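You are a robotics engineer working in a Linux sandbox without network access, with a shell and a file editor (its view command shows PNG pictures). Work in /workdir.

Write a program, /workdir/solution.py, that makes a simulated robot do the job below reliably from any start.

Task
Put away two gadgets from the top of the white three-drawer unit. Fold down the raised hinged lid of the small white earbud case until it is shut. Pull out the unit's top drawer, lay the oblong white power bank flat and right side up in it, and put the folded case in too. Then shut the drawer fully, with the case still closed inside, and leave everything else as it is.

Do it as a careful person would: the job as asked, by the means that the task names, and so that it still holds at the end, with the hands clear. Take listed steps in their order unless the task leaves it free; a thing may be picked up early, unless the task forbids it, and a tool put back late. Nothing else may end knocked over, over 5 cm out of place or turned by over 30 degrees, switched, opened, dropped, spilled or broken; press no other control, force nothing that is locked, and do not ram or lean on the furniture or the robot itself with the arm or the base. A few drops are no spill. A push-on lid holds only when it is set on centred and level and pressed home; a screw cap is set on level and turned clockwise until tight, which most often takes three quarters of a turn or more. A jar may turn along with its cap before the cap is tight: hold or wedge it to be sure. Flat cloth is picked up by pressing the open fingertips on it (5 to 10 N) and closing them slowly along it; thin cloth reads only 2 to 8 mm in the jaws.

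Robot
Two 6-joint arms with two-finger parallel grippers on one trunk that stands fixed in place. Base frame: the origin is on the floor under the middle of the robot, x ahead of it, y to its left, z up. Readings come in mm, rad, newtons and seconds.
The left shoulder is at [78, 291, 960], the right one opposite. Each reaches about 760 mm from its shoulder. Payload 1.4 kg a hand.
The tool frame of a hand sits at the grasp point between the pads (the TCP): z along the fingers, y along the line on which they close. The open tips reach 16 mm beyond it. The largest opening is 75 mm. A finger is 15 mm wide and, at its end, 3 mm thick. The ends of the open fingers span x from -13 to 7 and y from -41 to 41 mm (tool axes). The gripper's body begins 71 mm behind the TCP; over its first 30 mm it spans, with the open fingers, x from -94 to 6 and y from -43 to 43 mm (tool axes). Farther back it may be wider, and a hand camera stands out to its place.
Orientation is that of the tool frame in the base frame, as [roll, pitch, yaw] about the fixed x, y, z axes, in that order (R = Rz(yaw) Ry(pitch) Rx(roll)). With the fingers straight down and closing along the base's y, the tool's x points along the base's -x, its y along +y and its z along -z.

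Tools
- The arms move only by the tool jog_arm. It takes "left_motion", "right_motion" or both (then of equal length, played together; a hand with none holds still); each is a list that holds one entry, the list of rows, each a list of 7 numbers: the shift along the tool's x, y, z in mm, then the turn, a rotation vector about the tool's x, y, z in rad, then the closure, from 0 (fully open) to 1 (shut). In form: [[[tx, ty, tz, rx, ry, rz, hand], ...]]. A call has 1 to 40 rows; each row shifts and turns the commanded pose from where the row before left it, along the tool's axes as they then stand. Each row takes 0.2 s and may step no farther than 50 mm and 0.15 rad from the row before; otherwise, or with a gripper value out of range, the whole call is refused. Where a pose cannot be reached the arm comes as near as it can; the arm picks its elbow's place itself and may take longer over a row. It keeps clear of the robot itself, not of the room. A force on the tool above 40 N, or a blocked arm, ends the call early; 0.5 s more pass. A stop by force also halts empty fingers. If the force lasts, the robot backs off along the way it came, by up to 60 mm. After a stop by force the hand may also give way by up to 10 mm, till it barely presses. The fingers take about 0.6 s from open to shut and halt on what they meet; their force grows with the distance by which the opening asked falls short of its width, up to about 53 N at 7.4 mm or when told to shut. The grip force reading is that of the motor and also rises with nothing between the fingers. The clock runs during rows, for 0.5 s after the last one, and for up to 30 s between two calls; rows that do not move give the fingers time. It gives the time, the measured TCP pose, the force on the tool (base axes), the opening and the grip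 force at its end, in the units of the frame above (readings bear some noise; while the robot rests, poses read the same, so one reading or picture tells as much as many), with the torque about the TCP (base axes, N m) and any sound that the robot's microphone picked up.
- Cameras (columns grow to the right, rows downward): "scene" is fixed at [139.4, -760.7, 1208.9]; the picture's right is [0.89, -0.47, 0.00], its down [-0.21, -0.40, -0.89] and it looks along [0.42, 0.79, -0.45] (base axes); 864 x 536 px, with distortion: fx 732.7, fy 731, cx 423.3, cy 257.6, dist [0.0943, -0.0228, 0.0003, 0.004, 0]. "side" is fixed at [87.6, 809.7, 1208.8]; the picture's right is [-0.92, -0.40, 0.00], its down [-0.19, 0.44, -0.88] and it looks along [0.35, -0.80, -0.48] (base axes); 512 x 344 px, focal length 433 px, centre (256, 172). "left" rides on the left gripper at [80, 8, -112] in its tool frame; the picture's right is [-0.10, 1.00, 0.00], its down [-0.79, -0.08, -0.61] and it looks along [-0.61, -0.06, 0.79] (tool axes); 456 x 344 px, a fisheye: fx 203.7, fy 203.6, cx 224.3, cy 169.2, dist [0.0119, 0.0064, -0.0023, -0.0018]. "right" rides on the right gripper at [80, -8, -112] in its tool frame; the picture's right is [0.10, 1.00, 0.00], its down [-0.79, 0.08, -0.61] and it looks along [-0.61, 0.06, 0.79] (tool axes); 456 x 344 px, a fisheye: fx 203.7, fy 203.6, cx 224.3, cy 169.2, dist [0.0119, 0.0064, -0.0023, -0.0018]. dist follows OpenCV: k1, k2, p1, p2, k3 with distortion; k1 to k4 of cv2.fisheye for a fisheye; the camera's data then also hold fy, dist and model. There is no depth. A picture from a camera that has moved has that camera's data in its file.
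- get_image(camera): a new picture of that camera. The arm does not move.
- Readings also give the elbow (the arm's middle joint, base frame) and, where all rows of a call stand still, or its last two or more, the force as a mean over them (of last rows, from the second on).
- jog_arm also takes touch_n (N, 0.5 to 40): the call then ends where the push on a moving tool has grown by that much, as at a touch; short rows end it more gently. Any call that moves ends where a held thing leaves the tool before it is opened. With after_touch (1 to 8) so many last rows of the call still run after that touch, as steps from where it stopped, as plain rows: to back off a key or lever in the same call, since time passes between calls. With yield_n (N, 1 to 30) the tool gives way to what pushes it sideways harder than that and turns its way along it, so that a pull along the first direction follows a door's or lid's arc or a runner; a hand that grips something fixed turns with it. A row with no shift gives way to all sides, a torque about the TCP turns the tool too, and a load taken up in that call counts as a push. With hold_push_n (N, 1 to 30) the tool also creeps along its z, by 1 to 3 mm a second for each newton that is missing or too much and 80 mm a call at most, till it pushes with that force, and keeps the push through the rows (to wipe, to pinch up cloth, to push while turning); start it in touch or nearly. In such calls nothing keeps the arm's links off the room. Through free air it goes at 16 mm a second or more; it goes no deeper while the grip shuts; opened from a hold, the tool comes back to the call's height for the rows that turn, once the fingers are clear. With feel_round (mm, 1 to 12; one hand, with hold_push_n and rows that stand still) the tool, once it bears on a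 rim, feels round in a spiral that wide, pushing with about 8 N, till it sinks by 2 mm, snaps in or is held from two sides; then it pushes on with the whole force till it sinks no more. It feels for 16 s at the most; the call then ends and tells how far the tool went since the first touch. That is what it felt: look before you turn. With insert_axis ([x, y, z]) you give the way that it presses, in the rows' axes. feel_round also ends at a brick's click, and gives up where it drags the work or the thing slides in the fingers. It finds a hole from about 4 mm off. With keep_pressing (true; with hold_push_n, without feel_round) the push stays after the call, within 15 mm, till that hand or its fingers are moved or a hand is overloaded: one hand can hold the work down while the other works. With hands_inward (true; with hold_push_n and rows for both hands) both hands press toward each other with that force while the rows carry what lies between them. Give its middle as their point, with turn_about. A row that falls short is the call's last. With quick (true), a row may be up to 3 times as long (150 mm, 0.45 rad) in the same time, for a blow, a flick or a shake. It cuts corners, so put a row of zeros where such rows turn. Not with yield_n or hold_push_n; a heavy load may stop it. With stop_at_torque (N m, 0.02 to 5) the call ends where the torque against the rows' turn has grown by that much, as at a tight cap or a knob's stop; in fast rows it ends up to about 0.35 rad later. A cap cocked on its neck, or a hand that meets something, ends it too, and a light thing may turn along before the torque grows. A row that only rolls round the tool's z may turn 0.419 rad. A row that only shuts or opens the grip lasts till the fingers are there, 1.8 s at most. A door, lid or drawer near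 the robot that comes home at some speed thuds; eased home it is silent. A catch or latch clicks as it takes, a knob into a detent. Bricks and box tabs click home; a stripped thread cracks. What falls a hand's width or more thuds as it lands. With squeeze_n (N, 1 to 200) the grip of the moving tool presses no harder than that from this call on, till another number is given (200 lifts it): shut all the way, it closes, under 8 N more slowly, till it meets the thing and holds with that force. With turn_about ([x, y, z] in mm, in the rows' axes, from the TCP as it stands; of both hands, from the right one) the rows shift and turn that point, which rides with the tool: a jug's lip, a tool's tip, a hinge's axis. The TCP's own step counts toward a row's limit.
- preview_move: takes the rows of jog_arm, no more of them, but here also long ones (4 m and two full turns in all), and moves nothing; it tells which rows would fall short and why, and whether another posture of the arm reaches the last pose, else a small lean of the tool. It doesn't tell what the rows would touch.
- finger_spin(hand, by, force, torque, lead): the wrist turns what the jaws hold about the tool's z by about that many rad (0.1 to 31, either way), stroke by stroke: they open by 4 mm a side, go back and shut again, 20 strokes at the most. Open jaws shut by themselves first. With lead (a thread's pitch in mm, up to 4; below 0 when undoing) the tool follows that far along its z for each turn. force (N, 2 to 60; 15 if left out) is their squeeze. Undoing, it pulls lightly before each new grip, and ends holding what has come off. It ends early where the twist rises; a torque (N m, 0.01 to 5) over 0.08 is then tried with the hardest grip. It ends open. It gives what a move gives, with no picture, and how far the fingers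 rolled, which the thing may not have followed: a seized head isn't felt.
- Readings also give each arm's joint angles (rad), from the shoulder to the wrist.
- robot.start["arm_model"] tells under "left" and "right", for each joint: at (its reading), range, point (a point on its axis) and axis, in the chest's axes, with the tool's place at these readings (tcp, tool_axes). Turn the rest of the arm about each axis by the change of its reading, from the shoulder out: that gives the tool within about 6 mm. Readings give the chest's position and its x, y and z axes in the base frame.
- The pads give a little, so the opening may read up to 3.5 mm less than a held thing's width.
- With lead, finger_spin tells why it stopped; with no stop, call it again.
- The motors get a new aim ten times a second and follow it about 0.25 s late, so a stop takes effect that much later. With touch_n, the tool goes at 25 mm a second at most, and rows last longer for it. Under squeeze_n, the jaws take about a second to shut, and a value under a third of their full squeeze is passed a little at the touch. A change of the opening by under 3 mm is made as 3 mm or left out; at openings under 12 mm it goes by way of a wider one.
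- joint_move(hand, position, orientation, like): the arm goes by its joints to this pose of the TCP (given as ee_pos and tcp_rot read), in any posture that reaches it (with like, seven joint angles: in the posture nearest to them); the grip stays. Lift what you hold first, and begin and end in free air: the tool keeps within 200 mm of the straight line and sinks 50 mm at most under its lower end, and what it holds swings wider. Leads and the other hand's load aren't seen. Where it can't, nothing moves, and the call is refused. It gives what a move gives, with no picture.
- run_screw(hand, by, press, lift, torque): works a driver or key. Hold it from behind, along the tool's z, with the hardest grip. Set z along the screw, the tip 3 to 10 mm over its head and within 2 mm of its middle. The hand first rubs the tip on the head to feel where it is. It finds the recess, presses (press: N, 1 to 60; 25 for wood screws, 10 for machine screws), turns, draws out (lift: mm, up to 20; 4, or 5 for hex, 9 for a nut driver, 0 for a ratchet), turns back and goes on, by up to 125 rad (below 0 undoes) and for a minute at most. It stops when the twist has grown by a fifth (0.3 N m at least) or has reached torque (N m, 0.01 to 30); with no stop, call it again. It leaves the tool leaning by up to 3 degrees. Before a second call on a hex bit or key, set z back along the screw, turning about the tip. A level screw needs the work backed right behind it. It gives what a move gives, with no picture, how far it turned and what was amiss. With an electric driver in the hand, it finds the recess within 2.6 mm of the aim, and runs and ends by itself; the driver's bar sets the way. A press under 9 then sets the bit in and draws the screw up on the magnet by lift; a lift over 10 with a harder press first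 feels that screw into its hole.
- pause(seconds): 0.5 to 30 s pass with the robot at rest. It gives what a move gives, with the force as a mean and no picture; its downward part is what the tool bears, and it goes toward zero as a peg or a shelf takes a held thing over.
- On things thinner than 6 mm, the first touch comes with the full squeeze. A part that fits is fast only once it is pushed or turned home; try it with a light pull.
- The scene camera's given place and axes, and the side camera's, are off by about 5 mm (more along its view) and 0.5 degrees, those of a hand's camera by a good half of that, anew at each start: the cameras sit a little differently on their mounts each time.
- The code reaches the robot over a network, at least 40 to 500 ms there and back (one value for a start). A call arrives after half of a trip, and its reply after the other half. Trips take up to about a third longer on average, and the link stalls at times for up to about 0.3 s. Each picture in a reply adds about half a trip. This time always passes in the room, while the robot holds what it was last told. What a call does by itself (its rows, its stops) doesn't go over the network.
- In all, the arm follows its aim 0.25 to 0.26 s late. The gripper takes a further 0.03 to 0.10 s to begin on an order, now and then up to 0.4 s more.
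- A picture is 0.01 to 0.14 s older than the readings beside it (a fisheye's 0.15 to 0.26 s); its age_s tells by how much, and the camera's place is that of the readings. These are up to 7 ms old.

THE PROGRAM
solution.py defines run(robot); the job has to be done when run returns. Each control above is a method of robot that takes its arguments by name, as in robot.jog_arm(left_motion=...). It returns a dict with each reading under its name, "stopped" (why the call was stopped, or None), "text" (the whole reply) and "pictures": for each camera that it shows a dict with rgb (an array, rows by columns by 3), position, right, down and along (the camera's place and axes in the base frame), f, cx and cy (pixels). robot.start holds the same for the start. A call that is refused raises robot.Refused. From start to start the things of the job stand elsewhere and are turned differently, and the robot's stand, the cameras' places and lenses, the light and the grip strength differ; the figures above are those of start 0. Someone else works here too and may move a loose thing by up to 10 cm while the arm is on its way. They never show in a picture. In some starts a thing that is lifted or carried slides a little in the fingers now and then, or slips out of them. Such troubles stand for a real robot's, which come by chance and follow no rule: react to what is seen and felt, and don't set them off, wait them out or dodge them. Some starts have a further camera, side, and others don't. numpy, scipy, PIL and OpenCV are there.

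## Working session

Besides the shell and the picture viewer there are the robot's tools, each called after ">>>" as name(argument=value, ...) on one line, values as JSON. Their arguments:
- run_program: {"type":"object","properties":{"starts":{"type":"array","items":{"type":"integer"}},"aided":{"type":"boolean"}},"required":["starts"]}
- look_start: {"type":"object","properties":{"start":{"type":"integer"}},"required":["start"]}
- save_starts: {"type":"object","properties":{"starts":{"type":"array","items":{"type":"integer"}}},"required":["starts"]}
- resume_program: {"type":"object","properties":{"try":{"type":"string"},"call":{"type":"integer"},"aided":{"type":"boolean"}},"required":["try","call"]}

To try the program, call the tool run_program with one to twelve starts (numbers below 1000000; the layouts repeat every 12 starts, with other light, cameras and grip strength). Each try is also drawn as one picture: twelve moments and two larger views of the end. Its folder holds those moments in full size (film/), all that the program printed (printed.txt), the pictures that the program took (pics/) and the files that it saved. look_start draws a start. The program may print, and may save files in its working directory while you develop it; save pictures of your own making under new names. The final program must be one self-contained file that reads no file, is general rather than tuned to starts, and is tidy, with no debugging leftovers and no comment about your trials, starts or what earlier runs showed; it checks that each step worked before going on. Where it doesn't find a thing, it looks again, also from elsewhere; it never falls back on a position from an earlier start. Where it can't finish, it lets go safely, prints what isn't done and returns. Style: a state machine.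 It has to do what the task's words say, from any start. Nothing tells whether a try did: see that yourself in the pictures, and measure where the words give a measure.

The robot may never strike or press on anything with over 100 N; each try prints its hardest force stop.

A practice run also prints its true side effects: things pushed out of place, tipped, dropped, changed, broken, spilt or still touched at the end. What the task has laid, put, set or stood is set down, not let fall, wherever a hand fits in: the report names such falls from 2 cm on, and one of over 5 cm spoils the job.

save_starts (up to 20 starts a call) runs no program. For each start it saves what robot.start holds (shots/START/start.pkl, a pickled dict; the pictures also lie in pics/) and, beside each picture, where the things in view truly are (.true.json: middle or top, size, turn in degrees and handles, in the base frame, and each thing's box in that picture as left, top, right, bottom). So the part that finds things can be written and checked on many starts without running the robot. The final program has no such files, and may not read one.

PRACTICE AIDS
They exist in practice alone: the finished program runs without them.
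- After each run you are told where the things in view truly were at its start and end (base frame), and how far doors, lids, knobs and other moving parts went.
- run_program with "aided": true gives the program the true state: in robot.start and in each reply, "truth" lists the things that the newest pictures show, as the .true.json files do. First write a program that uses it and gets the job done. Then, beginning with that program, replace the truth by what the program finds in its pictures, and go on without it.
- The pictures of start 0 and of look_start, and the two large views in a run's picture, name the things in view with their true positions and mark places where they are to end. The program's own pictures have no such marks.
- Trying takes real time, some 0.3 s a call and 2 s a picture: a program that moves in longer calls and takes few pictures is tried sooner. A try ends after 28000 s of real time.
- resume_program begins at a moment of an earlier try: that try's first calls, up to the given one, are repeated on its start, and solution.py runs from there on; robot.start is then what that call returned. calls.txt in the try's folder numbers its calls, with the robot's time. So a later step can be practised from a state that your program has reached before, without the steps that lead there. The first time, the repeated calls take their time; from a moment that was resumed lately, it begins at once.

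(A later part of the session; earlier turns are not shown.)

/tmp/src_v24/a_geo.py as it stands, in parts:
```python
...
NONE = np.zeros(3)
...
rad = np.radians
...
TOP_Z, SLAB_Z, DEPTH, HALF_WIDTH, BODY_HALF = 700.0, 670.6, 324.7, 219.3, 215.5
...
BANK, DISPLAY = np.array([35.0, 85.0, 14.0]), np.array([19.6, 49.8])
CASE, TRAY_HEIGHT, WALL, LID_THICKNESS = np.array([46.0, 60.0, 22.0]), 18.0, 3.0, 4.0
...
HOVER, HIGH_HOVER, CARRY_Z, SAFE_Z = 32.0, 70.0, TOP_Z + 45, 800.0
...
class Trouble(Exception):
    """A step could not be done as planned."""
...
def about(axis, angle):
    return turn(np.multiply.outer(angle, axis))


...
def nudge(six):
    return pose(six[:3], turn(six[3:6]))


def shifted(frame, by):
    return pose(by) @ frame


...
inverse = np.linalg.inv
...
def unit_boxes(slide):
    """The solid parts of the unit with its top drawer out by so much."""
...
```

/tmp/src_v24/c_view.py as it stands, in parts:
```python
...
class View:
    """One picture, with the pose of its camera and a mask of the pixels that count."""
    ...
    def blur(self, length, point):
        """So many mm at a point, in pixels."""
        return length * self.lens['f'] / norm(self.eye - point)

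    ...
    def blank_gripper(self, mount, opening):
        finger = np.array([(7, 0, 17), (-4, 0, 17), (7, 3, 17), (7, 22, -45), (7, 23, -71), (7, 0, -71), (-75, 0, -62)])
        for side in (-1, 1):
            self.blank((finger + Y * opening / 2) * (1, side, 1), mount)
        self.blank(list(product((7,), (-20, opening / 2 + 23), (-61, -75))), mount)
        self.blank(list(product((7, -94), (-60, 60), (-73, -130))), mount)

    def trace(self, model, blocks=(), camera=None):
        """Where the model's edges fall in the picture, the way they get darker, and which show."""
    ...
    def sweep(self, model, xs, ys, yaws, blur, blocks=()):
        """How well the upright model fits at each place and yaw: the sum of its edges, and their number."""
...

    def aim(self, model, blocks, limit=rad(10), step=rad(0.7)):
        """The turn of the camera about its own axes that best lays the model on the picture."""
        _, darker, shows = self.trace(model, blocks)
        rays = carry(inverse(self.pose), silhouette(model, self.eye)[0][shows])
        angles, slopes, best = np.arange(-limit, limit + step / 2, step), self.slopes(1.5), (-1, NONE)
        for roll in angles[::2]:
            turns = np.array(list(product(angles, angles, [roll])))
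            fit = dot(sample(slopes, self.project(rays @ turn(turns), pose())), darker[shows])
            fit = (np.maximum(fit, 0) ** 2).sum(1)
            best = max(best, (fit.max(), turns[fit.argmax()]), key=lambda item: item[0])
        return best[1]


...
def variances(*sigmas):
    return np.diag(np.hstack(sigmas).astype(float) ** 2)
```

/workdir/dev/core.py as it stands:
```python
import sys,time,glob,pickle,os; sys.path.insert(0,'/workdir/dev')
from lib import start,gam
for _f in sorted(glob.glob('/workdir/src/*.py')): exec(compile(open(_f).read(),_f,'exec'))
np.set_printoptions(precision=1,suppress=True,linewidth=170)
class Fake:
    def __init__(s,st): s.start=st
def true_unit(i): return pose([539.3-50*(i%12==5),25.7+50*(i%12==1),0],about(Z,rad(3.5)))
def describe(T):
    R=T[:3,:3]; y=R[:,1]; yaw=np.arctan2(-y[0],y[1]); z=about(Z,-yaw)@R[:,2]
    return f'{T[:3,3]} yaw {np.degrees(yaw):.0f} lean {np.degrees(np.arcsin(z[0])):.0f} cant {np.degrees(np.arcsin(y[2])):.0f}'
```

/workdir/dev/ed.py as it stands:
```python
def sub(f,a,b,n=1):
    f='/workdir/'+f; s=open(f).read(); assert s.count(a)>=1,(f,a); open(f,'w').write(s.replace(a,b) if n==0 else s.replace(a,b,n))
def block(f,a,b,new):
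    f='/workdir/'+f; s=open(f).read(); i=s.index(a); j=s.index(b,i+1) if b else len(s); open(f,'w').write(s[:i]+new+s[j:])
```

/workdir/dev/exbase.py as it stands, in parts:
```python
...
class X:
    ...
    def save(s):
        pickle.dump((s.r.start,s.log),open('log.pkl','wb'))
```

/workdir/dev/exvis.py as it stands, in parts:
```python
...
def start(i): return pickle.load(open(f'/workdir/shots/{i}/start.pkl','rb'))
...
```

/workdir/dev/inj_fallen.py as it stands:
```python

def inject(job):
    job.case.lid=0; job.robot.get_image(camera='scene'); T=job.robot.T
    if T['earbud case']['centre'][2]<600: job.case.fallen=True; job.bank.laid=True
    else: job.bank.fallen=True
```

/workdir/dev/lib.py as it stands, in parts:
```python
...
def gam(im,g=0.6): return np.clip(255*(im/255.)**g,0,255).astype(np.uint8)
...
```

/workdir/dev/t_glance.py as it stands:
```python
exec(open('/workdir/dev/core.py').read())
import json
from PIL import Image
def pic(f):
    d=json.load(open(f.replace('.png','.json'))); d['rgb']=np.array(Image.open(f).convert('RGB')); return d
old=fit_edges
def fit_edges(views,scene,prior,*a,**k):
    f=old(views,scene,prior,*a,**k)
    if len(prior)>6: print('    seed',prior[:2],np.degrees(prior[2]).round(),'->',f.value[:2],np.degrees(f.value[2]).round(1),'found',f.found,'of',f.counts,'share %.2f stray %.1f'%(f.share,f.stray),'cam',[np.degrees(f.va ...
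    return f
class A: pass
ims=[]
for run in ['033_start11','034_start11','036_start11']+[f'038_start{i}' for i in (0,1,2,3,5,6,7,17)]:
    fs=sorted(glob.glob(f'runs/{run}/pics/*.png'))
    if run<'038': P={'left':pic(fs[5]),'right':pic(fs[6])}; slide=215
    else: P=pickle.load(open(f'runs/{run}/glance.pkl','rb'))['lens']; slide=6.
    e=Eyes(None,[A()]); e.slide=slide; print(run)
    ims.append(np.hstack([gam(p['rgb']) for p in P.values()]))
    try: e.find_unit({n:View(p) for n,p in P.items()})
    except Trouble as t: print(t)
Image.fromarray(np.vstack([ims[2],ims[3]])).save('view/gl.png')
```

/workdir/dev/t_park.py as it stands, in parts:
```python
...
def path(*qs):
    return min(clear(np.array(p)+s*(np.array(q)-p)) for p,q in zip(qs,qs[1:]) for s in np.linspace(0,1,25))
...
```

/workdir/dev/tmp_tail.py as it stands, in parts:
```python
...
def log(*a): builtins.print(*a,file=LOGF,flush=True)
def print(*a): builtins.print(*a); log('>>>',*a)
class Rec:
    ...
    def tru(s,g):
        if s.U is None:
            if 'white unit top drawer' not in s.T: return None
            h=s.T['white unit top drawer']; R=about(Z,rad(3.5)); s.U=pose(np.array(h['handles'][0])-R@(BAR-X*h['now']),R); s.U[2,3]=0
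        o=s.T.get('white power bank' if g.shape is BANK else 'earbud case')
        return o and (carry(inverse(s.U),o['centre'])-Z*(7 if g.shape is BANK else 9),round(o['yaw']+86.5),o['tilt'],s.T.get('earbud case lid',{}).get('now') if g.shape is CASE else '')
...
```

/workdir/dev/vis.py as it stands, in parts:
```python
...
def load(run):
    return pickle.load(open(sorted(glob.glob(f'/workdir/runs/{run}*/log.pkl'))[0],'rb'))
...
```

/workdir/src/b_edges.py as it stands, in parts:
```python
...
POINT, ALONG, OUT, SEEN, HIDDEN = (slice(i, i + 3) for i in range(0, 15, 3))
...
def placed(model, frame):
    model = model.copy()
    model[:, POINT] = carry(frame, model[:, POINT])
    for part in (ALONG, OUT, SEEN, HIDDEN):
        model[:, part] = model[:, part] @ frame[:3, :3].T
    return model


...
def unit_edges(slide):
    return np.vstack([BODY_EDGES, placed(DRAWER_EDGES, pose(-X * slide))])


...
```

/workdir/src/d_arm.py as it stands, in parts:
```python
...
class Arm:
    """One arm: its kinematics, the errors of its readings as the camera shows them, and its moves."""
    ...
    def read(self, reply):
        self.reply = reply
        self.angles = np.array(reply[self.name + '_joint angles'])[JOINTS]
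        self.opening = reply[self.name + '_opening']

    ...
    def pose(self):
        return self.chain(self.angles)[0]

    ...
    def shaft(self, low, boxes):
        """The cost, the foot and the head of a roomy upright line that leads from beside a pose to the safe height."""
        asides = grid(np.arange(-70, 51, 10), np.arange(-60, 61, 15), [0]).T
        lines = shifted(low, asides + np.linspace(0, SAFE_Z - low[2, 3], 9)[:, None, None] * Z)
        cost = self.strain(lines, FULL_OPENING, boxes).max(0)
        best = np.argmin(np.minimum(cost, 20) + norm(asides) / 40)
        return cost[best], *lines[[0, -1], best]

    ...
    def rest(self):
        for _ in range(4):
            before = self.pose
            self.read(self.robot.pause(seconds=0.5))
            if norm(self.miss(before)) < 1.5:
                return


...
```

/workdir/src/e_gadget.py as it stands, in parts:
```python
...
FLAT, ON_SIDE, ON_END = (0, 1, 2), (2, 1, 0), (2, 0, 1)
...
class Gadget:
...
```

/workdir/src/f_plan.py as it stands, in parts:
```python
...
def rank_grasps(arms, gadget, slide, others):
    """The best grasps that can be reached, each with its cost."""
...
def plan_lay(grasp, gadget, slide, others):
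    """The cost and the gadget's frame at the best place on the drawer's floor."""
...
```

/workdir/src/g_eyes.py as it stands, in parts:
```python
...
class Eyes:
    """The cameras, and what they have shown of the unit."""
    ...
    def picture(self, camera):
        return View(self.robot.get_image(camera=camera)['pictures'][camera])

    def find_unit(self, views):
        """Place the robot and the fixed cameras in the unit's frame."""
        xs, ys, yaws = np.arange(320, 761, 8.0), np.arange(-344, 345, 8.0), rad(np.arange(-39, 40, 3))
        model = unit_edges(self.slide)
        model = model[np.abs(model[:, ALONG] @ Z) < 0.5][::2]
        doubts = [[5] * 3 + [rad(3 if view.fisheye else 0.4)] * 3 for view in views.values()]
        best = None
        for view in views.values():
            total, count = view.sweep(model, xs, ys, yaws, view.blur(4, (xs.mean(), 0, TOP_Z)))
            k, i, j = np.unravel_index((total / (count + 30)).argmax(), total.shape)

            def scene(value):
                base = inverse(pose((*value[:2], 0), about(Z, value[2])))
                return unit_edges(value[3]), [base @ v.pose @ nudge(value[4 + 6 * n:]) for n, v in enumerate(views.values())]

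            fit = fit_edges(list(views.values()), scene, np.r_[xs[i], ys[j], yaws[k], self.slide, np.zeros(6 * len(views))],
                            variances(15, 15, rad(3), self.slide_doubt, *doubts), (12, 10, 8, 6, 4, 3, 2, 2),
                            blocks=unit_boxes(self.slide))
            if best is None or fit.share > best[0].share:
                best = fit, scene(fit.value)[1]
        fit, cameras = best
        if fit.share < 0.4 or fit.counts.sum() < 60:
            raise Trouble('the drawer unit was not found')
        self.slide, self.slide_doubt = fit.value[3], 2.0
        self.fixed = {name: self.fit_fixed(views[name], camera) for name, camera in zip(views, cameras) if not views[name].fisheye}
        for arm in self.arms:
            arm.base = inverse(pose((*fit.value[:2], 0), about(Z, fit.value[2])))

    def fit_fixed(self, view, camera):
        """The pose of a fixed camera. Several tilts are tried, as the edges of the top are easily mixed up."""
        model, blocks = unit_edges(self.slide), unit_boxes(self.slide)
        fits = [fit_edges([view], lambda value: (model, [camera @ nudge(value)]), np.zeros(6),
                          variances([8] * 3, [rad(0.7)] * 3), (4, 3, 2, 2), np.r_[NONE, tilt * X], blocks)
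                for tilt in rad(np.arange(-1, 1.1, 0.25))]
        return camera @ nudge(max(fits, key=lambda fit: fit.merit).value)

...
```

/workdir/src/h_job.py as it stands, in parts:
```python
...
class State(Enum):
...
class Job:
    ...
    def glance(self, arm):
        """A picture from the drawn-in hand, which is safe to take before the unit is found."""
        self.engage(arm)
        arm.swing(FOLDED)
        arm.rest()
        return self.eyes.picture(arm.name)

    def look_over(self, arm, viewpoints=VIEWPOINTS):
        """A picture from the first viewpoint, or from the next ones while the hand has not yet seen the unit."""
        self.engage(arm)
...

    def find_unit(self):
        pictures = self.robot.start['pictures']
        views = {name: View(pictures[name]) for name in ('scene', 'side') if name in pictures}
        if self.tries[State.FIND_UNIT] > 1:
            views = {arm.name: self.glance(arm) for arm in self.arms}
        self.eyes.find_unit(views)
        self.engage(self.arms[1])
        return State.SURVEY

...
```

View /workdir/view/gl.png

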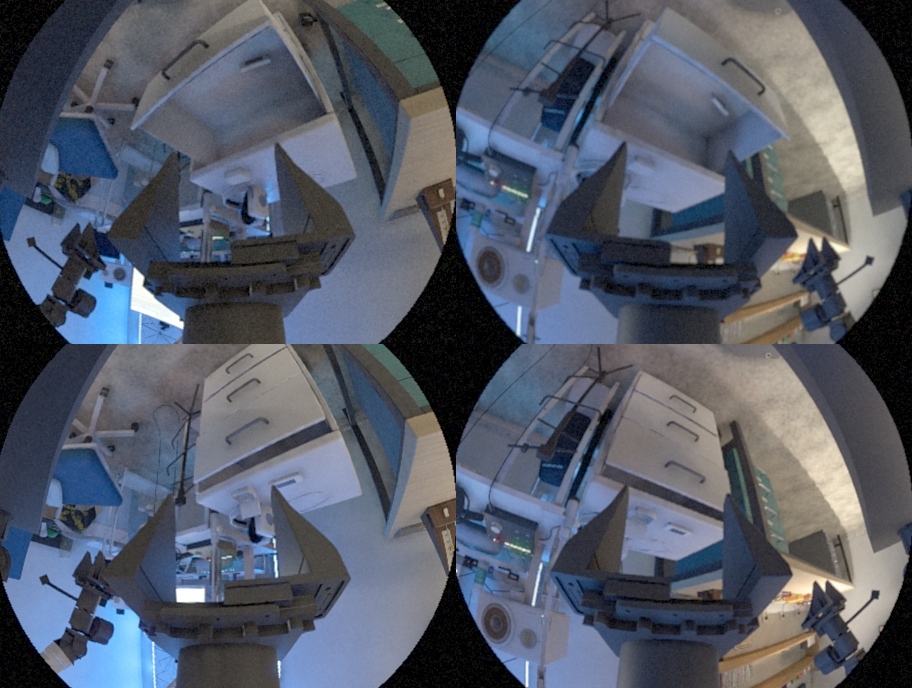

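```bash
cd /workdir; python3 - <<'E'
import sys; sys.path.insert(0,'dev')
from ed import *
block('src/g_eyes.py','    def find_unit','    def fit_fixed','''    def find_unit(self, views):
        """Place the robot and the fixed cameras in the unit's frame."""
        def unit(value):
            return pose((*value[:2], 0), about(Z, value[2]))

        def scene(value):
            cameras = [view.pose @ nudge(six) for view, six in zip(views.values(), value[4:].reshape(-1, 6))]
            return unit_edges(value[3]), inverse(unit(value)) @ cameras

        xs, ys, yaws = np.arange(320, 761, 8.0), np.arange(-344, 345, 8.0), rad(np.arange(-39, 40, 3))
        model, fits = unit_edges(self.slide), []
        level = model[np.abs(model[:, ALONG] @ Z) < 0.5][::2]
        doubts = [[5] * 3 + [rad(3 if view.fisheye else 0.4)] * 3 for view in views.values()]
        spread = variances(15, 15, rad(3), self.slide_doubt, *doubts)
        for view in views.values():
            total, count = view.sweep(level, xs, ys, yaws, view.blur(4, (xs.mean(), 0, TOP_Z)))
            k, i, j = np.unravel_index((total / (count + 30)).argmax(), total.shape)
            guess = xs[i], ys[j], yaws[k], self.slide
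            aims = [(NONE, each.aim(placed(model, unit(guess))) if each.fisheye else NONE) for each in views.values()]
            fits.append(fit_edges(list(views.values()), scene, np.r_[guess, 0 * np.ravel(aims)], spread,
                                  (12, 10, 8, 6, 4, 3, 2, 2), np.r_[guess, np.ravel(aims)], unit_boxes(self.slide)))
        fit = max(fits, key=lambda fit: fit.share)
        if fit.share < 0.5 or fit.counts.sum() < 60:
            raise Trouble('the drawer unit was not found')
        self.slide, self.slide_doubt = fit.value[3], 2.0
        for (name, view), camera in zip(views.items(), scene(fit.value)[1]):
            if not view.fisheye:
                self.fixed[name] = self.fit_fixed(view, camera)
        for arm in self.arms:
            arm.base = inverse(unit(fit.value))

''')
sub('src/c_view.py','def aim(self, model, blocks, limit','def aim(self, model, blocks=(), limit')
sub('src/h_job.py','''        arm.rest()
        return self.eyes.picture(arm.name)
''','''        arm.rest()
        view = self.eyes.picture(arm.name)
        view.blank_gripper(arm.mount, arm.opening)
        return view
''')
sub('src/h_job.py','''        pictures = self.robot.start['pictures']
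        views = {name: View(pictures[name]) for name in ('scene', 'side') if name in pictures}
        if self.tries[State.FIND_UNIT] > 1:
            views = {arm.name: self.glance(arm) for arm in self.arms}
''','''        """Look for the unit with the fixed cameras, then with the hands' cameras too, then with those alone."""
        pictures, tries = self.robot.start['pictures'], self.tries[State.FIND_UNIT]
        views = {name: View(pictures[name]) for name in ('scene', 'side') if name in pictures and tries < 3}
        views.update({arm.name: self.glance(arm) for arm in self.arms if tries > 1})
''')
sub('dev/t_glance.py','''    try: e.find_unit({n:View(p) for n,p in P.items()})''','''    V={n:View(p) for n,p in P.items()}
    for n,v in V.items(): v.blank_gripper(Arm(Fake(start(0)),n).mount,75.)
    try: e.find_unit(V)''')
E
python3 dev/t_glance.py; ls shots | wc -l
```

```text
033_start11
    seed [616.  16.] 0.0 -> [584.5  32.4] 2.5 found [89.3 70.5] of [162. 160.] share 0.50 stray 11.4 cam [array([ 1.5,  2. , -3.2]), array([-5.6, -1.2, -4.2])]
    seed [680. 112.] 3.0 -> [664.8 100.9] 7.4 found [70.3 50.1] of [161. 130.] share 0.41 stray 6.0 cam [array([-3.2,  6.2, -1.5]), array([-0. , -0.1, -1.6])]
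the drawer unit was not found
034_start11
    seed [616.  16.] 0.0 -> [595.5  17.9] 0.5 found [81.1 66.6] of [162. 156.] share 0.46 stray 6.2 cam [array([-0.7,  0.6, -1.2]), array([-5.4, -2.9, -3.2])]
    seed [576. 128.] 0.0 -> [563.2 105.5] 4.1 found [42.1 76.8] of [127. 146.] share 0.44 stray 10.7 cam [array([ 3.5,  7.8, -5.3]), array([ 1.4,  3.1, -1.4])]
the drawer unit was not found
036_start11
    seed [320.  16.] 0.0 -> [313.2  15.4] 3.6 found [65.3 53.1] of [110. 130.] share 0.49 stray 4.6 cam [array([ 2.7,  1.7, -4. ]), array([ 3.7,  3. , -1.7])]
    seed [600. 120.] 0.0 -> [576.7  95.1] -0.5 found [59.8 46. ] of [144. 115.] share 0.41 stray 6.4 cam [array([ 4.1,  4.6, -1.4]), array([1.3, 0.7, 0.5])]
the drawer unit was not found
038_start0
    seed [504.  56.] 0.0 -> [539.7  45.3] 2.9 found [132. 163.] of [225. 203.] share 0.69 stray 10.8 cam [array([-2.6,  0.7, -0.1]), array([4.7, 0. , 2. ])]
    seed [608.  56.] 3.0 -> [550.7  29.4] 3.1 found [191. 173.] of [225. 202.] share 0.85 stray 12.6 cam [array([-4. ,  0.1, -1. ]), array([ 4.9, -0.5,  1.8])]
038_start1
    seed [528.  56.] 9.0 -> [540.2  78. ] 5.3 found [194.  131.8] of [225. 209.] share 0.75 stray 4.2 cam [array([0.9, 1.8, 2.2]), array([-1.3,  1.1, -2. ])]
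    seed [528.  48.] 3.0 -> [540.3  81.2] 4.6 found [190. 173.] of [225. 206.] share 0.84 stray 4.8 cam [array([1.1, 1.5, 2.4]), array([-1.7,  0.8, -1.1])]
038_start2
    seed [496.  32.] 0.0 -> [540.4  21.6] 2.0 found [186. 149.] of [227. 220.] share 0.75 stray 8.5 cam [array([-3. ,  0.6,  1.1]), array([-3. ,  1.5, -3.2])]
    seed [512.  -8.] 0.0 -> [542.4  16.6] 1.6 found [187.  180.5] of [227. 219.] share 0.82 stray 7.3 cam [array([-3. ,  0.2,  1.3]), array([-3. ,  0.9, -2.9])]
038_start3
    seed [520.  40.] 3.0 -> [539.3  32.9] 4.3 found [189. 172.] of [226. 211.] share 0.83 stray 3.2 cam [array([-1.2,  1.4,  0.3]), array([-0.8, -0.4,  3.2])]
    seed [536.   8.] 9.0 -> [540.5  30.1] 4.3 found [190.  178.6] of [226. 211.] share 0.84 stray 4.8 cam [array([-1.2,  1.3,  0.4]), array([-0.8, -0.6,  3.3])]
038_start5
    seed [488.  16.] 3.0 -> [492.9  19.8] 3.1 found [188.  174.8] of [217. 204.] share 0.86 stray 2.1 cam [array([0.6, 0.4, 0.1]), array([ 1.3, -1.8, -0.6])]
    seed [488.  40.] 3.0 -> [492.8  22.9] 3.4 found [191.  174.8] of [217. 204.] share 0.87 stray 2.8 cam [array([ 0.6,  0.7, -0. ]), array([ 1.3, -1.5, -0.8])]
038_start6
    seed [544.   0.] 3.0 -> [540.6  19.1] 3.0 found [189. 184.] of [218. 213.] share 0.87 stray 2.5 cam [array([ 0.9,  1.5, -1.8]), array([-1.1, -1.9, -0.3])]
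    seed [520.   8.] 3.0 -> [538.9  20.4] 3.1 found [189. 184.] of [218. 213.] share 0.87 stray 2.7 cam [array([ 0.9,  1.6, -1.9]), array([-1.1, -1.7, -0.4])]
038_start7
    seed [488.  32.] 3.0 -> [542.1  25.6] 2.6 found [195. 181.] of [227. 204.] share 0.87 stray 9.3 cam [array([-3.6,  1.1,  2.7]), array([ 0.7, -2.3, -0.7])]
    seed [536.  48.] 3.0 -> [545.5  27.7] 2.8 found [195. 182.] of [227. 204.] share 0.87 stray 3.8 cam [array([-3.7,  1.4,  2.6]), array([ 0.6, -2.2, -0.8])]
038_start17
    seed [488.  16.] 3.0 -> [489.2  23.8] 3.2 found [185. 176.] of [222. 204.] share 0.85 stray 1.2 cam [array([1. , 0.7, 0.3]), array([ 1.5, -1.7, -0.5])]
    seed [488.  40.] 3.0 -> [489.   26.8] 3.5 found [186. 175.] of [222. 203.] share 0.85 stray 1.4 cam [array([1. , 0.9, 0.1]), array([ 1.4, -1.4, -0.6])]
31
```

```bash
cd /workdir; cat > dev/t_fs.py <<'E'
exec(open('/workdir/dev/core.py').read())
old=fit_edges; F=[]
def fit_edges(views,scene,prior,*a,**k):
    f=old(views,scene,prior,*a,**k)
    if len(prior)>6: F.append(f)
    return f
class A: pass
S={int(d.split('/')[1]):pickle.load(open(d,'rb')) for d in glob.glob('shots/*/start.pkl')}
for d in glob.glob('runs/025_start*/log.pkl'): S[int(d.split('start')[1].split('/')[0])]=pickle.load(open(d,'rb'))['start']
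for i,st in sorted(S.items()):
    a=A(); e=Eyes(None,[a]); del F[:]
    try: e.find_unit({n:View(st['pictures'][n]) for n in ('scene','side') if n in st['pictures']})
    except Trouble as t: print(i,t); continue
    U=inverse(a.base); print(i,['%.2f'%f.share for f in F],U[:2,3]-true_unit(i)[:2,3],np.degrees(np.arctan2(U[1,0],U[0,0])).round(1),e.slide.round(1),end=' | ')
E
time python3 dev/t_fs.py
```

```text
0 ['0.85', '0.85'] [-2.9 -2.4] 3.6 12.2 | 1 ['0.69', '0.70'] [-1.2 -4.8] 3.5 11.9 | 2 ['0.85', '0.85'] [ 2.4 -2.9] 3.4 12.3 | 3 ['0.67', '0.67'] [ 0.9 -6.2] 3.4 12.0 | 4 ['0.69', '0.69'] [ 1.2 -3. ] 3.3 12.1 | 5 ['0.70', '0.64'] [-3.6  4.4] 3.5 11.5 | 6 ['0.77', '0.77'] [-0.7 -3.1] 3.5 12.0 | 7 ['0.83', '0.83'] [ 5.9 -4.6] 3.7 12.2 | 8 ['0.83', '0.83'] [-0.3  1. ] 3.5 11.9 | 9 ['0.74', '0.74'] [2.8 6.4] 3.8 12.4 | 10 ['0.82', '0.82'] [-5.3 -2.7] 3.5 11.5 | 11 ['0.72', '0.72'] [ 2.3 -8.6] 3.4 12.2 | 12 ['0.79', '0.80'] [-1.5  1.3] 3.6 12.0 | 13 ['0.82', '0.82'] [ 2.4 -1.1] 3.5 11.6 | 14 ['0.76', '0.76'] [2.2 0.1] 3.5 12.2 | 15 ['0.84', '0.84'] [ 3.8 -3. ] 3.1 11.7 | 16 ['0.82', '0.82'] [ 1.7 -2.8] 3.6 12.5 | 17 ['0.81', '0.81'] [2.2 1.1] 3.7 12.5 | 18 ['0.85', '0.84'] [ 0.2 -2.6] 3.5 12.0 | 19 ['0.81', '0.81'] [ 0.2 -7.6] 3.4 12.3 | 20 ['0.79', '0.79'] [ 1.3 -1.9] 3.7 12.0 | 21 ['0.82', '0.82'] [12.   6.1] 3.9 12.3 | 22 ['0.74', '0.74'] [4.9 2.1] 3.5 12.1 | 23 ['0.73', '0.73'] [-1.6 -3.4] 3.2 12.2 | 50 ['0.82', '0.83'] [-0.4 -0.1] 3.6 11.7 | 51 ['0.78', '0.78'] [ 1.  -1.5] 3.5 12.1 | 52 ['0.83', '0.83'] [4.6 2.5] 3.8 12.6 | 53 ['0.51', '0.39'] [ -7.8 -24.7] 2.2 11.8 | 54 ['0.77', '0.77'] [-0.5 -1.4] 3.6 12.3 | 55 ['0.76', '0.70'] [ 1.5 -2.1] 3.6 12.1 | 56 ['0.78', '0.78'] [ 4.9 -4.6] 3.7 12.4 | 57 ['0.62', '0.62'] [ -2.5 -12.8] 3.5 12.0 | 58 ['0.80', '0.61'] [1.  8.8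] 3.7 12.2 | 59 ['0.82', '0.69'] [ 2.6 -4.9] 3.4 12.2 | 60 ['0.75', '0.81'] [ 3.7 -0.8] 3.6 12.2 | 61 ['0.76', '0.76'] [ 0.4 -1. ] 3.5 11.8 | 100 ['0.76', '0.73'] [ 4.6 -5.1] 3.2 11.8 | 1001 ['0.76', '0.76'] [ 0.  -2.5] 3.5 11.8 | 5002 ['0.81', '0.81'] [-2.6  1.4] 3.6 12.3 | 31337 ['0.80', '0.80'] [ 4.  -1.7] 3.5 12.4 | 123456 ['0.75', '0.75'] [-1.4 -4. ] 3.6 12.2 | 424242 ['0.86', '0.86'] [-4.8 -5.1] 3.3 12.1 | 999999 ['0.87', '0.87'] [1.8 1.2] 3.5 12.5 | 
real	0m40.151s
user	0m39.661s
sys	0m0.836s
```

```bash
cd /workdir; cat > dev/t_53.py <<'E'
exec(open('/workdir/dev/core.py').read())
from PIL import Image
old=fit_edges
def fit_edges(views,scene,prior,*a,**k):
    f=old(views,scene,prior,*a,**k)
    if len(prior)>6: print('    seed',prior[:2],np.degrees(prior[2]).round(),'->',f.value[:2],np.degrees(f.value[2]).round(1),'found',f.found,'of',f.counts,'share %.2f stray %.1f'%(f.share,f.stray))
    else: print('      fixed %.2f'%f.share,end='')
    return f
class A: pass
rows=[]
for i in (53,57):
    st=pickle.load(open(f'runs/025_start{i}/log.pkl','rb'))['start']
    a=A(); e=Eyes(None,[a]); V={n:View(st['pictures'][n]) for n in ('scene','side') if n in st['pictures']}
    e.find_unit(V); print()
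    ims=[]
    for n,v in V.items():
        im=gam(st['pictures'][n]['rgb']).copy(); v.pose=e.fixed[n]
        px,d,sh=v.trace(unit_edges(e.slide),unit_boxes(e.slide))
        for p in px[sh]: cv2.circle(im,(int(round(p[0])),int(round(p[1]))),1,(255,0,0),-1)
        ims.append(np.pad(im,((0,536-im.shape[0]),(0,0),(0,0))))
    rows.append(np.hstack(ims))
Image.fromarray(np.vstack(rows)).save('view/s53.png')
E
python3 dev/t_53.py; grep -v '^ look' runs/025_start53/log.txt | head -30 | cut -c1-200;  grep '^ look' runs/025_start53/log.txt | head -8
```

```text
    seed [464.  16.] 3.0 -> [481.5   1. ] 2.2 found [139.   98.9] of [233. 237.] share 0.51 stray 11.8
    seed [496.  48.] 3.0 -> [482.   17.9] 3.2 found [ 42.6 139.7] of [233. 238.] share 0.39 stray 34.1
      fixed 0.20      fixed 0.22      fixed 0.41      fixed 0.64      fixed 0.62      fixed 0.76      fixed 0.59      fixed 0.20      fixed 0.24      fixed 0.37      fixed 0.41      fixed 0.57      fixed 0.56      fixed 0.56      fixed 0.57      fixed 0.56      fixed 0.55      fixed 0.56
    seed [528.  24.] 3.0 -> [535.9  16.3] 3.5 found [123.2 180. ] of [243. 249.] share 0.62 stray 1.6
    seed [536.  24.] 3.0 -> [536.8  12.9] 3.5 found [124.4 181. ] of [244. 249.] share 0.62 stray 2.6
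      fixed 0.50      fixed 0.51      fixed 0.53      fixed 0.63      fixed 0.61      fixed 0.61      fixed 0.63      fixed 0.63      fixed 0.50      fixed 0.40      fixed 0.46      fixed 0.62      fixed 0.73      fixed 0.73      fixed 0.72      fixed 0.70      fixed 0.51      fixed 0.48
FIND_UNIT #0 t=0
   !! 1 4.4 thud None
SURVEY #2 t=7.9
   UNSEEN bank 10/3 [ 63.9  51.3 699.9] -2 0 true
   seen bank 28/6 [ 64.2  50.8 699.6] -3 0 true
   seen case 34/9 [ 46.9 -69.2 699.7] -3 100 true
FOLD_LID #12 t=17.7
  plan right [ 86.5 -71.4 767.9] yaw -3 lean 35 cant -0
   seen case 23/0 [ 45.1 -70.2 700.4] -4 102 true
   seen case 26/0 [ 46.  -70.  700.2] -4 104 true
  entered #20 t=48.4 miss [ 2.3 -0.9  1.7] F [-0.9, 0.2, 0.7] op 18.2 q3 1.01
   !! 21 53.1 thud None
  pressed True #23 t=56.2 [ 44.4 -67.7 726.5] F [-3.8, -2.3, 5.0] op 18.4 q3 1.46
SURVEY #25 t=59.6
   seen bank 14/0 [ 64.3  51.2 699.6] -2 0 true
   seen case 31/3 [ 49.7 -66.8 700.6] -5 0 true
OPEN_DRAWER #32 t=65.7
  plan right [-47.8  10.  584.6] yaw 90 lean 0 cant -20 -> [-185.6   10.   584.6] yaw 90 lean -5 cant -15 150
  entered #41 t=91.1 miss [-1.3 -1.6  0.3] F [-3.1, -3.5, 3.3] op 23.6 q3 1.07
  gripped #42 t=93.0 [-43.1   4.6 569.8] F [-1.4, -1.3, 1.2] op 9.7 q3 1.06
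  pressed False #45 t=100.4 [-178.     4.5  571. ] F [4.5, 0.8, -3.6] op 9.5 q3 1.43
SURVEY #51 t=108.5
   UNSEEN bank 10/0 [ 64.2  50.6 699.8] -3 0 true
   UNSEEN bank 10/5 [ 64.1  50.5 699.8] -3 0 true
   seen bank 23/0 [ 64.3  50.3 699.5] -3 0 true
   seen case 46/0 [ 50.  -68.4 700.6] -4 0 true
OPEN_DRAWER #62 t=122.8
  plan left [-149.3   10.   649.4] yaw -90 lean 0 cant 0 -> [-236.5   10.   649.4] yaw -90 lean 0 cant 0 230.0
  entered #77 t=159.5 miss [-0.7 -0.8  0.3] F [-2.9, 2.4, 2.5] op 24.1 q3 1.55
  gripped #78 t=161.5 [-149.2   11.7  633.1] F [-2.3, 1.7, 2.8] op 11.1 q3 1.54
 look#5 right share 0.51 n 470 d [ -8.5 -25.7   0.3] [2.  0.5 1.6] slide 11.9 true None
 look#10 right share 0.91 n 124 d [-3.3 -0.3 -0.7] [ 0.2  0.1 -0.3] slide 12.1 true None
 look#15 right share 0.78 n 51 d [-1.4  1.6 -0.4] [-0.3  0.1 -0.2] slide 12.1 true None
 look#19 right share 0.83 n 41 d [ 0.7  0.5 -0.2] [ 0.2  0.3 -0.2] slide 12.1 true None
 look#30 right share 0.89 n 221 d [ 1.5 -0.2 -0.5] [ 0.1 -0.2  0.3] slide 12.2 true None
 look#36 right share 0.89 n 140 d [ 2.4 -1.   0.4] [-0.4  0.2 -0.3] slide 12.0 true None
 look#40 right share 0.80 n 133 d [-1.7  2.5 -0.8] [-0.1 -0.2 -0.2] slide 11.8 true None
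 look#51 right share 0.97 n 70 d [1.5 0.4 0.8] [0.4 0.1 0.2] slide 143.0 true None
```

View /workdir/view/s53.png

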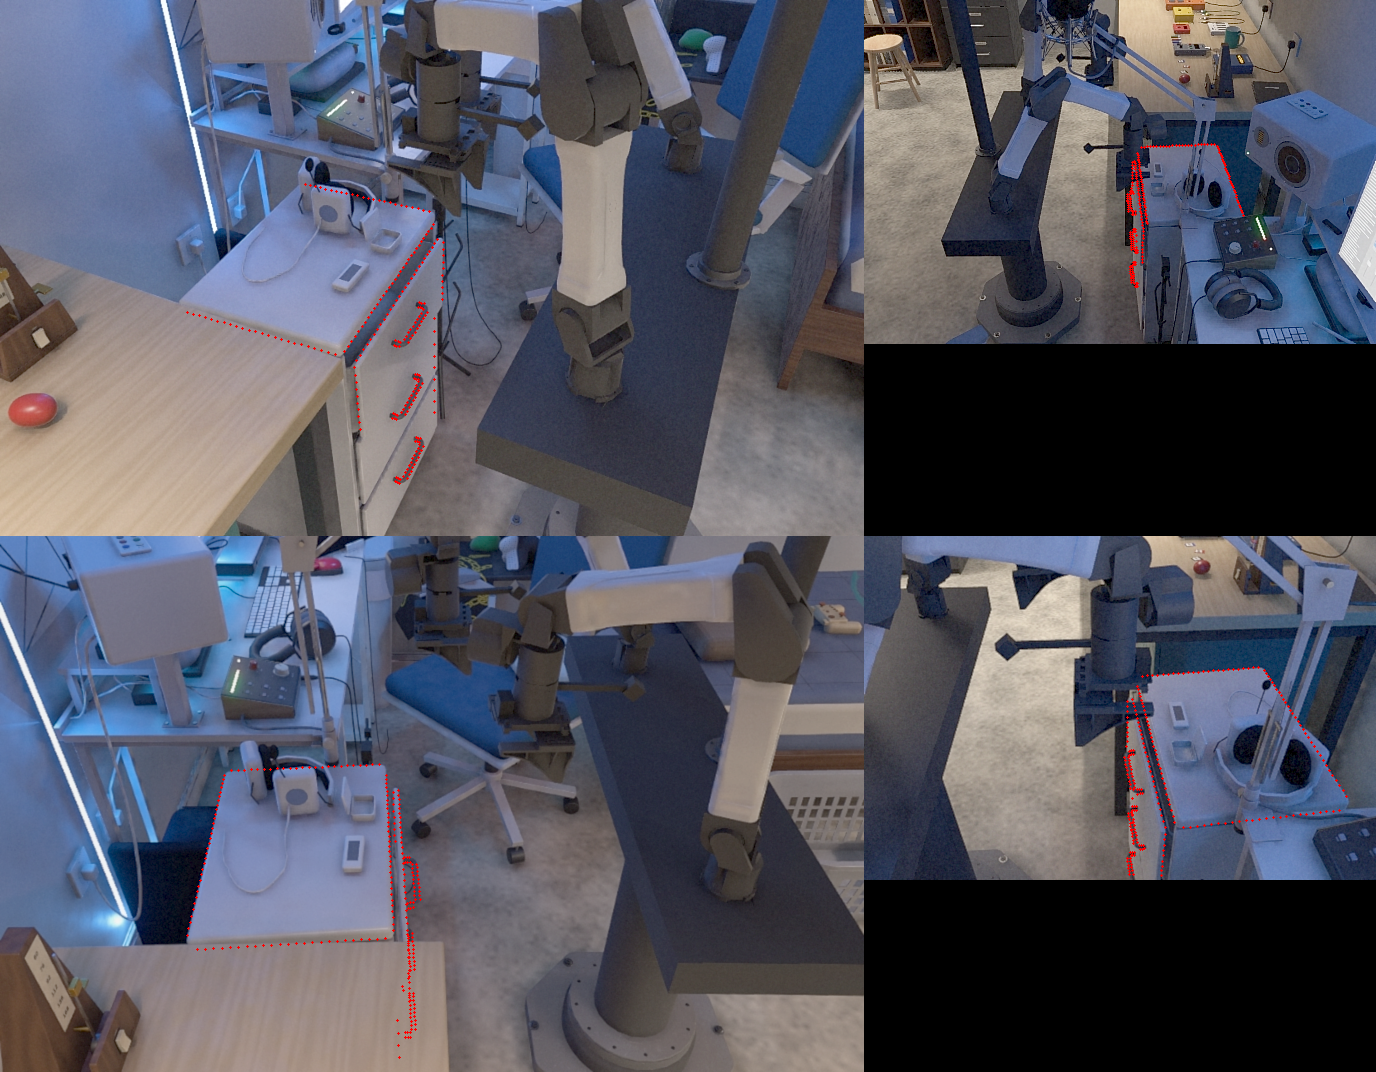

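```bash
cd /workdir; python3 - <<'E'
import sys; sys.path.insert(0,'dev')
from ed import *
block('src/g_eyes.py','            guess = xs[i], ys[j], yaws[k], self.slide','        fit = max(fits, key=lambda fit: fit.share)','''            for dx, dy in ((0, 0), (-16, 0), (16, 0), (0, -16), (0, 16)):
                guess = xs[i] + dx, ys[j] + dy, yaws[k], self.slide
                aims = [(NONE, each.aim(placed(model, unit(guess))) if each.fisheye else NONE) for each in views.values()]
                fits.append(fit_edges(list(views.values()), scene, np.r_[guess, 0 * np.ravel(aims)], spread,
                                      (12, 10, 8, 6, 4, 3, 2, 2), np.r_[guess, np.ravel(aims)], unit_boxes(self.slide)))
''')
sub('dev/t_fs.py','''for i,st in sorted(S.items()):
    a=A()''','''for cams in (('scene','side'),('scene',)):
  print('\\n',cams)
  for i,st in sorted(S.items()):
    a=A()''')
sub('dev/t_fs.py',"for n in ('scene','side') if","for n in cams if")
sub('dev/t_fs.py',"['%.2f'%f.share for f in F]","'%.2f'%max(f.share for f in F)")
E
time python3 dev/t_fs.py
```

```text
 ('scene', 'side')
0 0.85 [-2.9 -3.6] 3.6 12.2 | 1 0.75 [-2. -1.] 3.6 12.1 | 2 0.85 [ 0.3 -3.4] 3.3 12.3 | 3 0.68 [ 0.9 -4.6] 3.4 12.0 | 4 0.69 [ 1.2 -2. ] 3.4 12.0 | 5 0.70 [-3.6  4.4] 3.5 11.5 | 6 0.77 [-0.7 -3.1] 3.5 12.0 | 7 0.83 [ 8.1 -4.2] 3.7 12.2 | 8 0.83 [-0.3  1. ] 3.5 11.9 | 9 0.74 [2.8 5.4] 3.8 12.4 | 10 0.82 [-5.3 -2.7] 3.5 11.5 | 11 0.73 [ 1.1 -8.1] 3.4 12.2 | 12 0.80 [-1.6  0.8] 3.6 12.0 | 13 0.82 [ 3.1 -1.2] 3.5 11.6 | 14 0.76 [3.3 0.3] 3.5 12.3 | 15 0.84 [ 3.8 -3. ] 3.1 11.7 | 16 0.82 [ 0.6 -2.8] 3.6 12.5 | 17 0.82 [2.5 0.6] 3.8 12.5 | 18 0.85 [ 1.3 -1.5] 3.5 12.0 | 19 0.81 [ 1.2 -8.1] 3.4 12.3 | 20 0.79 [ 1.3 -1.9] 3.7 12.0 | 21 0.82 [14.3  6.7] 4.0 12.4 | 22 0.74 [3.9 2.1] 3.6 12.1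 | 23 0.75 [-1.7  1. ] 3.3 12.2 | 50 0.83 [-0.4 -0.1] 3.6 11.7 | 51 0.78 [ 1.  -1.5] 3.5 12.1 | 52 0.83 [6.3 2. ] 3.8 12.5 | 53 0.66 [-1.1 -2.2] 3.4 12.3 | 54 0.78 [-2.  -1.4] 3.6 12.3 | 55 0.77 [ 1.  -3.8] 3.6 12.1 | 56 0.78 [ 4.9 -4.6] 3.7 12.4 | 57 0.67 [-4.3 -5.2] 3.5 12.0 | 58 0.80 [1.  8.8] 3.7 12.2 | 59 0.82 [ 2.5 -6.4] 3.3 12.2 | 60 0.81 [ 4.2 -1.4] 3.6 12.2 | 61 0.76 [ 0.4 -1. ] 3.5 11.8 | 100 0.80 [ 2.3 -3.1] 3.4 11.9 | 1001 0.76 [-0.4 -3.3] 3.5 11.8 | 5002 0.81 [-4.7  1.3] 3.6 12.2 | 31337 0.80 [ 4.  -1.7] 3.5 12.4 | 123456 0.75 [-0.9 -5.9] 3.5 12.2 | 424242 0.87 [-6.9 -5.5] 3.3 12.1 | 999999 0.87 [1.8 1.2] 3.5 12.5 | 
 ('scene',)
0 0.87 [-5.1 -4.7] 3.6 12.2 | 1 0.64 [  9.1 -30.9] 3.4 10.7 | 2 0.83 [ 1.3 -9.6] 3.0 12.6 | 3 0.84 [ 2.6 -7.3] 3.5 12.1 | 4 0.64 [ 6.1 -0.3] 3.4 12.0 | 5 0.70 [-1.5  6.3] 3.4 10.7 | 6 0.79 [-4.6 -6.6] 3.2 12.4 | 7 0.88 [ 4.5 -5.2] 3.6 12.3 | 8 0.83 [-9.1 -0.2] 3.0 11.8 | 9 0.70 [-0.4 13.5] 4.1 12.5 | 10 0.84 [-12.    0.2] 3.8 11.4 | 11 0.75 [-5.  -0.6] 3.9 12.1 | 12 0.79 [7.3 6.1] 4.0 12.1 | 13 0.82 [ 0.4 -0.8] 3.5 12.2 | 14 0.82 [2.2 1.4] 3.4 12.3 | 15 0.84 [ 4.7 -5.2] 2.9 11.7 | 16 0.91 [-1.5 -5.3] 3.5 12.5 | 17 0.85 [ 3.9 -0. ] 3.9 12.6 | 18 0.86 [-2.5 -7.3] 3.2 12.4 | 19 0.83 [-0.9 -9.2] 3.3 12.4 | 20 0.82 [ 4.  -5.4] 3.6 -6.5 | 21 0.81 [19.1 12.5] 4.1 12.5 | 22 0.81 [ 4.1 -0.8] 3.6 12.1 | 23 0.85 [-4.6  0.5] 3.2 12.4 | 50 0.81 [2.  3.2] 3.6 11.9 | 51 0.78 [ 1.9 -5.2] 3.5 11.9 | 52 0.82 [3.8 4. ] 4.0 12.5 | 53 0.77 [ -9.  -10.3] 2.9 12.2 | 54 0.87 [-2.8  1.3] 3.7 12.3 | 55 0.80 [-1.1  1.6] 3.9 12.2 | 56 0.84 [10.9 -8.4] 4.0 12.4 | 57 0.61 [-8.2 -2.7] 3.3 11.9 | 58 0.82 [-0.8 12. ] 3.8 12.0 | 59 0.86 [ 0.5 -5.9] 3.2 12.4 | 60 0.80 [ 7.2 -0.7] 3.7 12.7 | 61 0.77 [3.3 2.3] 3.3 11.7 | 100 0.84 [ 6.5 -5.1] 3.1 11.8 | 1001 0.88 [ 3.6 -0.3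] 3.7 12.0 | 5002 0.79 [-1.8  2.8] 3.6 12.6 | 31337 0.86 [ 0.5 -6.4] 3.2 12.3 | 123456 0.77 [-3.3 -0.6] 3.8 12.3 | 424242 0.84 [-11.8 -12.2] 3.1 12.1 | 999999 0.87 [2.3 0.6] 3.6 12.5 | 
real	1m27.354s
user	1m26.936s
sys	0m0.867s
```

```bash
cd /workdir; python3 - <<'E'
import sys; sys.path.insert(0,'dev')
from ed import *
sub('src/g_eyes.py','self.slide, self.slide_doubt = fit.value[3], 2.0','self.slide, self.slide_doubt = fit.value[3], 6.0')
sub('src/g_eyes.py','fit.share < 0.5 or','fit.share < 0.55 or')
E
cat >> dev/inj_fallen.py <<'E'
    def fu(views):
        job.robot.tru(job.bank)
        for a in job.arms: a.base=inverse(job.robot.U)
    job.eyes.find_unit=fu
E
cat dev/tail.py dev/inj_fallen.py > dev/tmp_tail.py; dev/build.sh tmp_tail
```

```text
1644 solution.py
```

>>> resume_program(try="029_start11", call=140, aided=true)

```text
start 11: the program ran to its end; ended at 491 s after 89 calls; force stops 0; side effects: power bank tipped; power bank was dropped, not set down; picture: runs/039_start11/film.png
truly, at the start (base frame, mm): earbud case lid middle [619.0, -40.0, 741.0], turned to 100.0 degrees (shut 0.0, open 100.0); white unit top drawer middle [625.0, 31.0, 531.0], slid to 12.0 (shut 0.0, open 240.0); white power bank middle [600.0, 80.0, 707.0], turned -90.0 degrees; white unit top drawer top [688.0, 35.0, 464.0], turned -87.0 degrees; earbud case middle [590.0, -40.0, 709.0], turned -90.0 degrees; microphone cable middle [362.0, -268.0, 1264.0]; microphone arm lower link middle [671.0, -211.0, 990.0], turned to -0.0 degrees (shut -10.0, open 25.0); microphone arm swivel middle [665.0, -209.0, 788.0], turned to 0.0 degrees (shut -50.0, open 35.0)
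truly, at the end (base frame, mm): earbud case lid middle [673.0, -4.0, 485.0], turned to -0.0 degrees (shut 0.0, open 100.0); white unit top drawer middle [637.0, 32.0, 531.0], slid to -0.0 (shut 0.0, open 240.0); white power bank middle [666.0, 126.0, 481.0], turned 81.0 degrees; white unit top drawer top [700.0, 36.0, 464.0], turned -87.0 degrees; earbud case middle [673.0, -4.0, 473.0], turned -163.0 degrees; microphone cable middle [362.0, -268.0, 1264.0]; microphone arm swivel middle [665.0, -209.0, 788.0], turned to 0.0 degrees (shut -50.0, open 35.0); microphone arm lower link middle [671.0, -211.0, 990.0], turned to -0.0 degrees (shut -10.0, open 25.0); headphone plug middle [734.0, -426.0, 765.0], turned -88.0 degrees
truly, parts that move: earbud case lid turns from 0 (shut) to 100 (open) degrees: 100 at the start, -0 to 100 on the way, -0 at the end; white unit top drawer slides from 0 (shut) to 240 (open) mm: 12 at the start, -0 to 216 on the way, -0 at the end; microphone arm lower link turns from -10 (shut) to 25 (open) degrees: -0 at the start, -0 to -0 on the way, -0 at the end; microphone arm swivel turns from -50 (shut) to 35 (open) degrees: 0 at the start, 0 to 0 on the way, 0 at the end; audio interface dim key slides from 0 (shut) to 2 (open) mm: -0 at the start, -0 to -0 on the way, -0 at the end; audio interface low cut key slides from 0 (shut) to 2 (open) mm: -0 at the start, -0 to -0 on the way, -0 at the end; audio interface mute key slides from 0 (shut) to 2 (open) mm: -0 at the start, -0 to -0 on the way, -0 at the end; audio interface phantom key slides from 0 (shut) to 2 (open) mm: -0 at the start, -0 to -0 on the way, -0 at the end
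Not done: laying the power bank down. It has fallen into the drawer where no hand fits in.
```

```bash
cd /workdir; cat dev/t_tumb.py | head -30; cat > dev/t_edge3.py <<'E'
exec(open('/workdir/dev/core.py').read())
st=start(0); arms=[Arm(Fake(st),n) for n in ('left','right')]
for a in arms: a.base=inverse(true_unit(0))
case=Gadget('case',CASE,pose((47,-70,700)))
g=Gadget('bank',BANK,pose((-82,90,464),about(Z,rad(-13))),axes=ON_SIDE)
others=[case.box]
t=time.time()
for c,gr in rank_grasps(arms,g,215,others):
    m,f=plan_lay(gr,g,215,others)
    print(gr.arm.name,'%.1f'%c,describe(g.frame@gr.approach),'shaft %.1f'%gr.arm.shaft(shifted(g.frame@gr.approach,Z*HIGH_HOVER),unit_boxes(215))[0],'lay %.1f'%m,describe(f@gr.hold))
print(time.time()-t)
E
python3 dev/t_edge3.py
```

```text
exec(open('/workdir/dev/vis.py').read())
ims=[]
for run,name,first in (('029_start11','white power bank',58),('029_start11','white power bank',66),('024_start15','white power bank',95)):
    D=load(run); ws=[w for w in D['views'] if w['call']>first][:5]
    for w in ws:
        v=mkview(w); o=w['truth'][name]; c=carry(inverse(D['U']),o['centre']); print(run,w['call'],w['cam'],c,o['yaw'],o['tilt'])
        p=np.clip(v.project(c[None])[0].astype(int),0,np.array(v.grey.shape[::-1])); im=np.pad(gam(np.ascontiguousarray(v.lens['rgb'][...,::-1])),((60,60),(60,60),(0,0)))
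        ims.append(cv2.resize(im[p[1]:p[1]+120,p[0]:p[0]+120],None,fx=2,fy=2,interpolation=cv2.INTER_CUBIC))
montage(ims,5)
left 2.1 [-84.7  84.6 495.1] yaw -115 lean -10 cant 0 shaft 0.1 lay inf [-148.4 -126.   493.9] yaw -90 lean -10 cant 33
left 2.4 [-84.2  85.5 495.6] yaw -115 lean -5 cant 0 shaft 0.0 lay inf [-148.7 -125.   494.3] yaw -90 lean -5 cant 33
right 2.7 [-83.9  85.9 494.1] yaw 71 lean 45 cant 0 shaft 0.1 lay inf [-95.5  87.9 493.1] yaw 120 lean 45 cant -33
left 2.7 [-83.9  87.4 495.4] yaw 65 lean 35 cant 0 shaft 0.3 lay inf [ -93.4 -105.7  494.1] yaw -135 lean 35 cant 33
left 2.8 [-85.9  84.2 494.4] yaw -121 lean -15 cant 0 shaft 0.1 lay inf [-148.1 -126.9  493.3] yaw -90 lean -15 cant 33
right 3.0 [-84.1  85.5 493.3] yaw 71 lean 50 cant 0 shaft 0.0 lay inf [-94.9  87.7 492.4] yaw 120 lean 50 cant -33
right 3.3 [-86.5  74.  494.8] yaw 71 lean 40 cant 0 shaft 0.1 lay inf [-89.7  97.2 493.7] yaw 120 lean 40 cant -33
left 3.3 [-83.4  88.1 495.9] yaw 65 lean 30 cant 0 shaft 0.2 lay inf [-102.2 -103.9  494.5] yaw -150 lean 30 cant 33
left 3.8 [-81.4  99.1 494.8] yaw 65 lean 40 cant 0 shaft 0.4 lay inf [-101.7 -114.4  493.7] yaw -135 lean 40 cant 33
4.421727180480957
```

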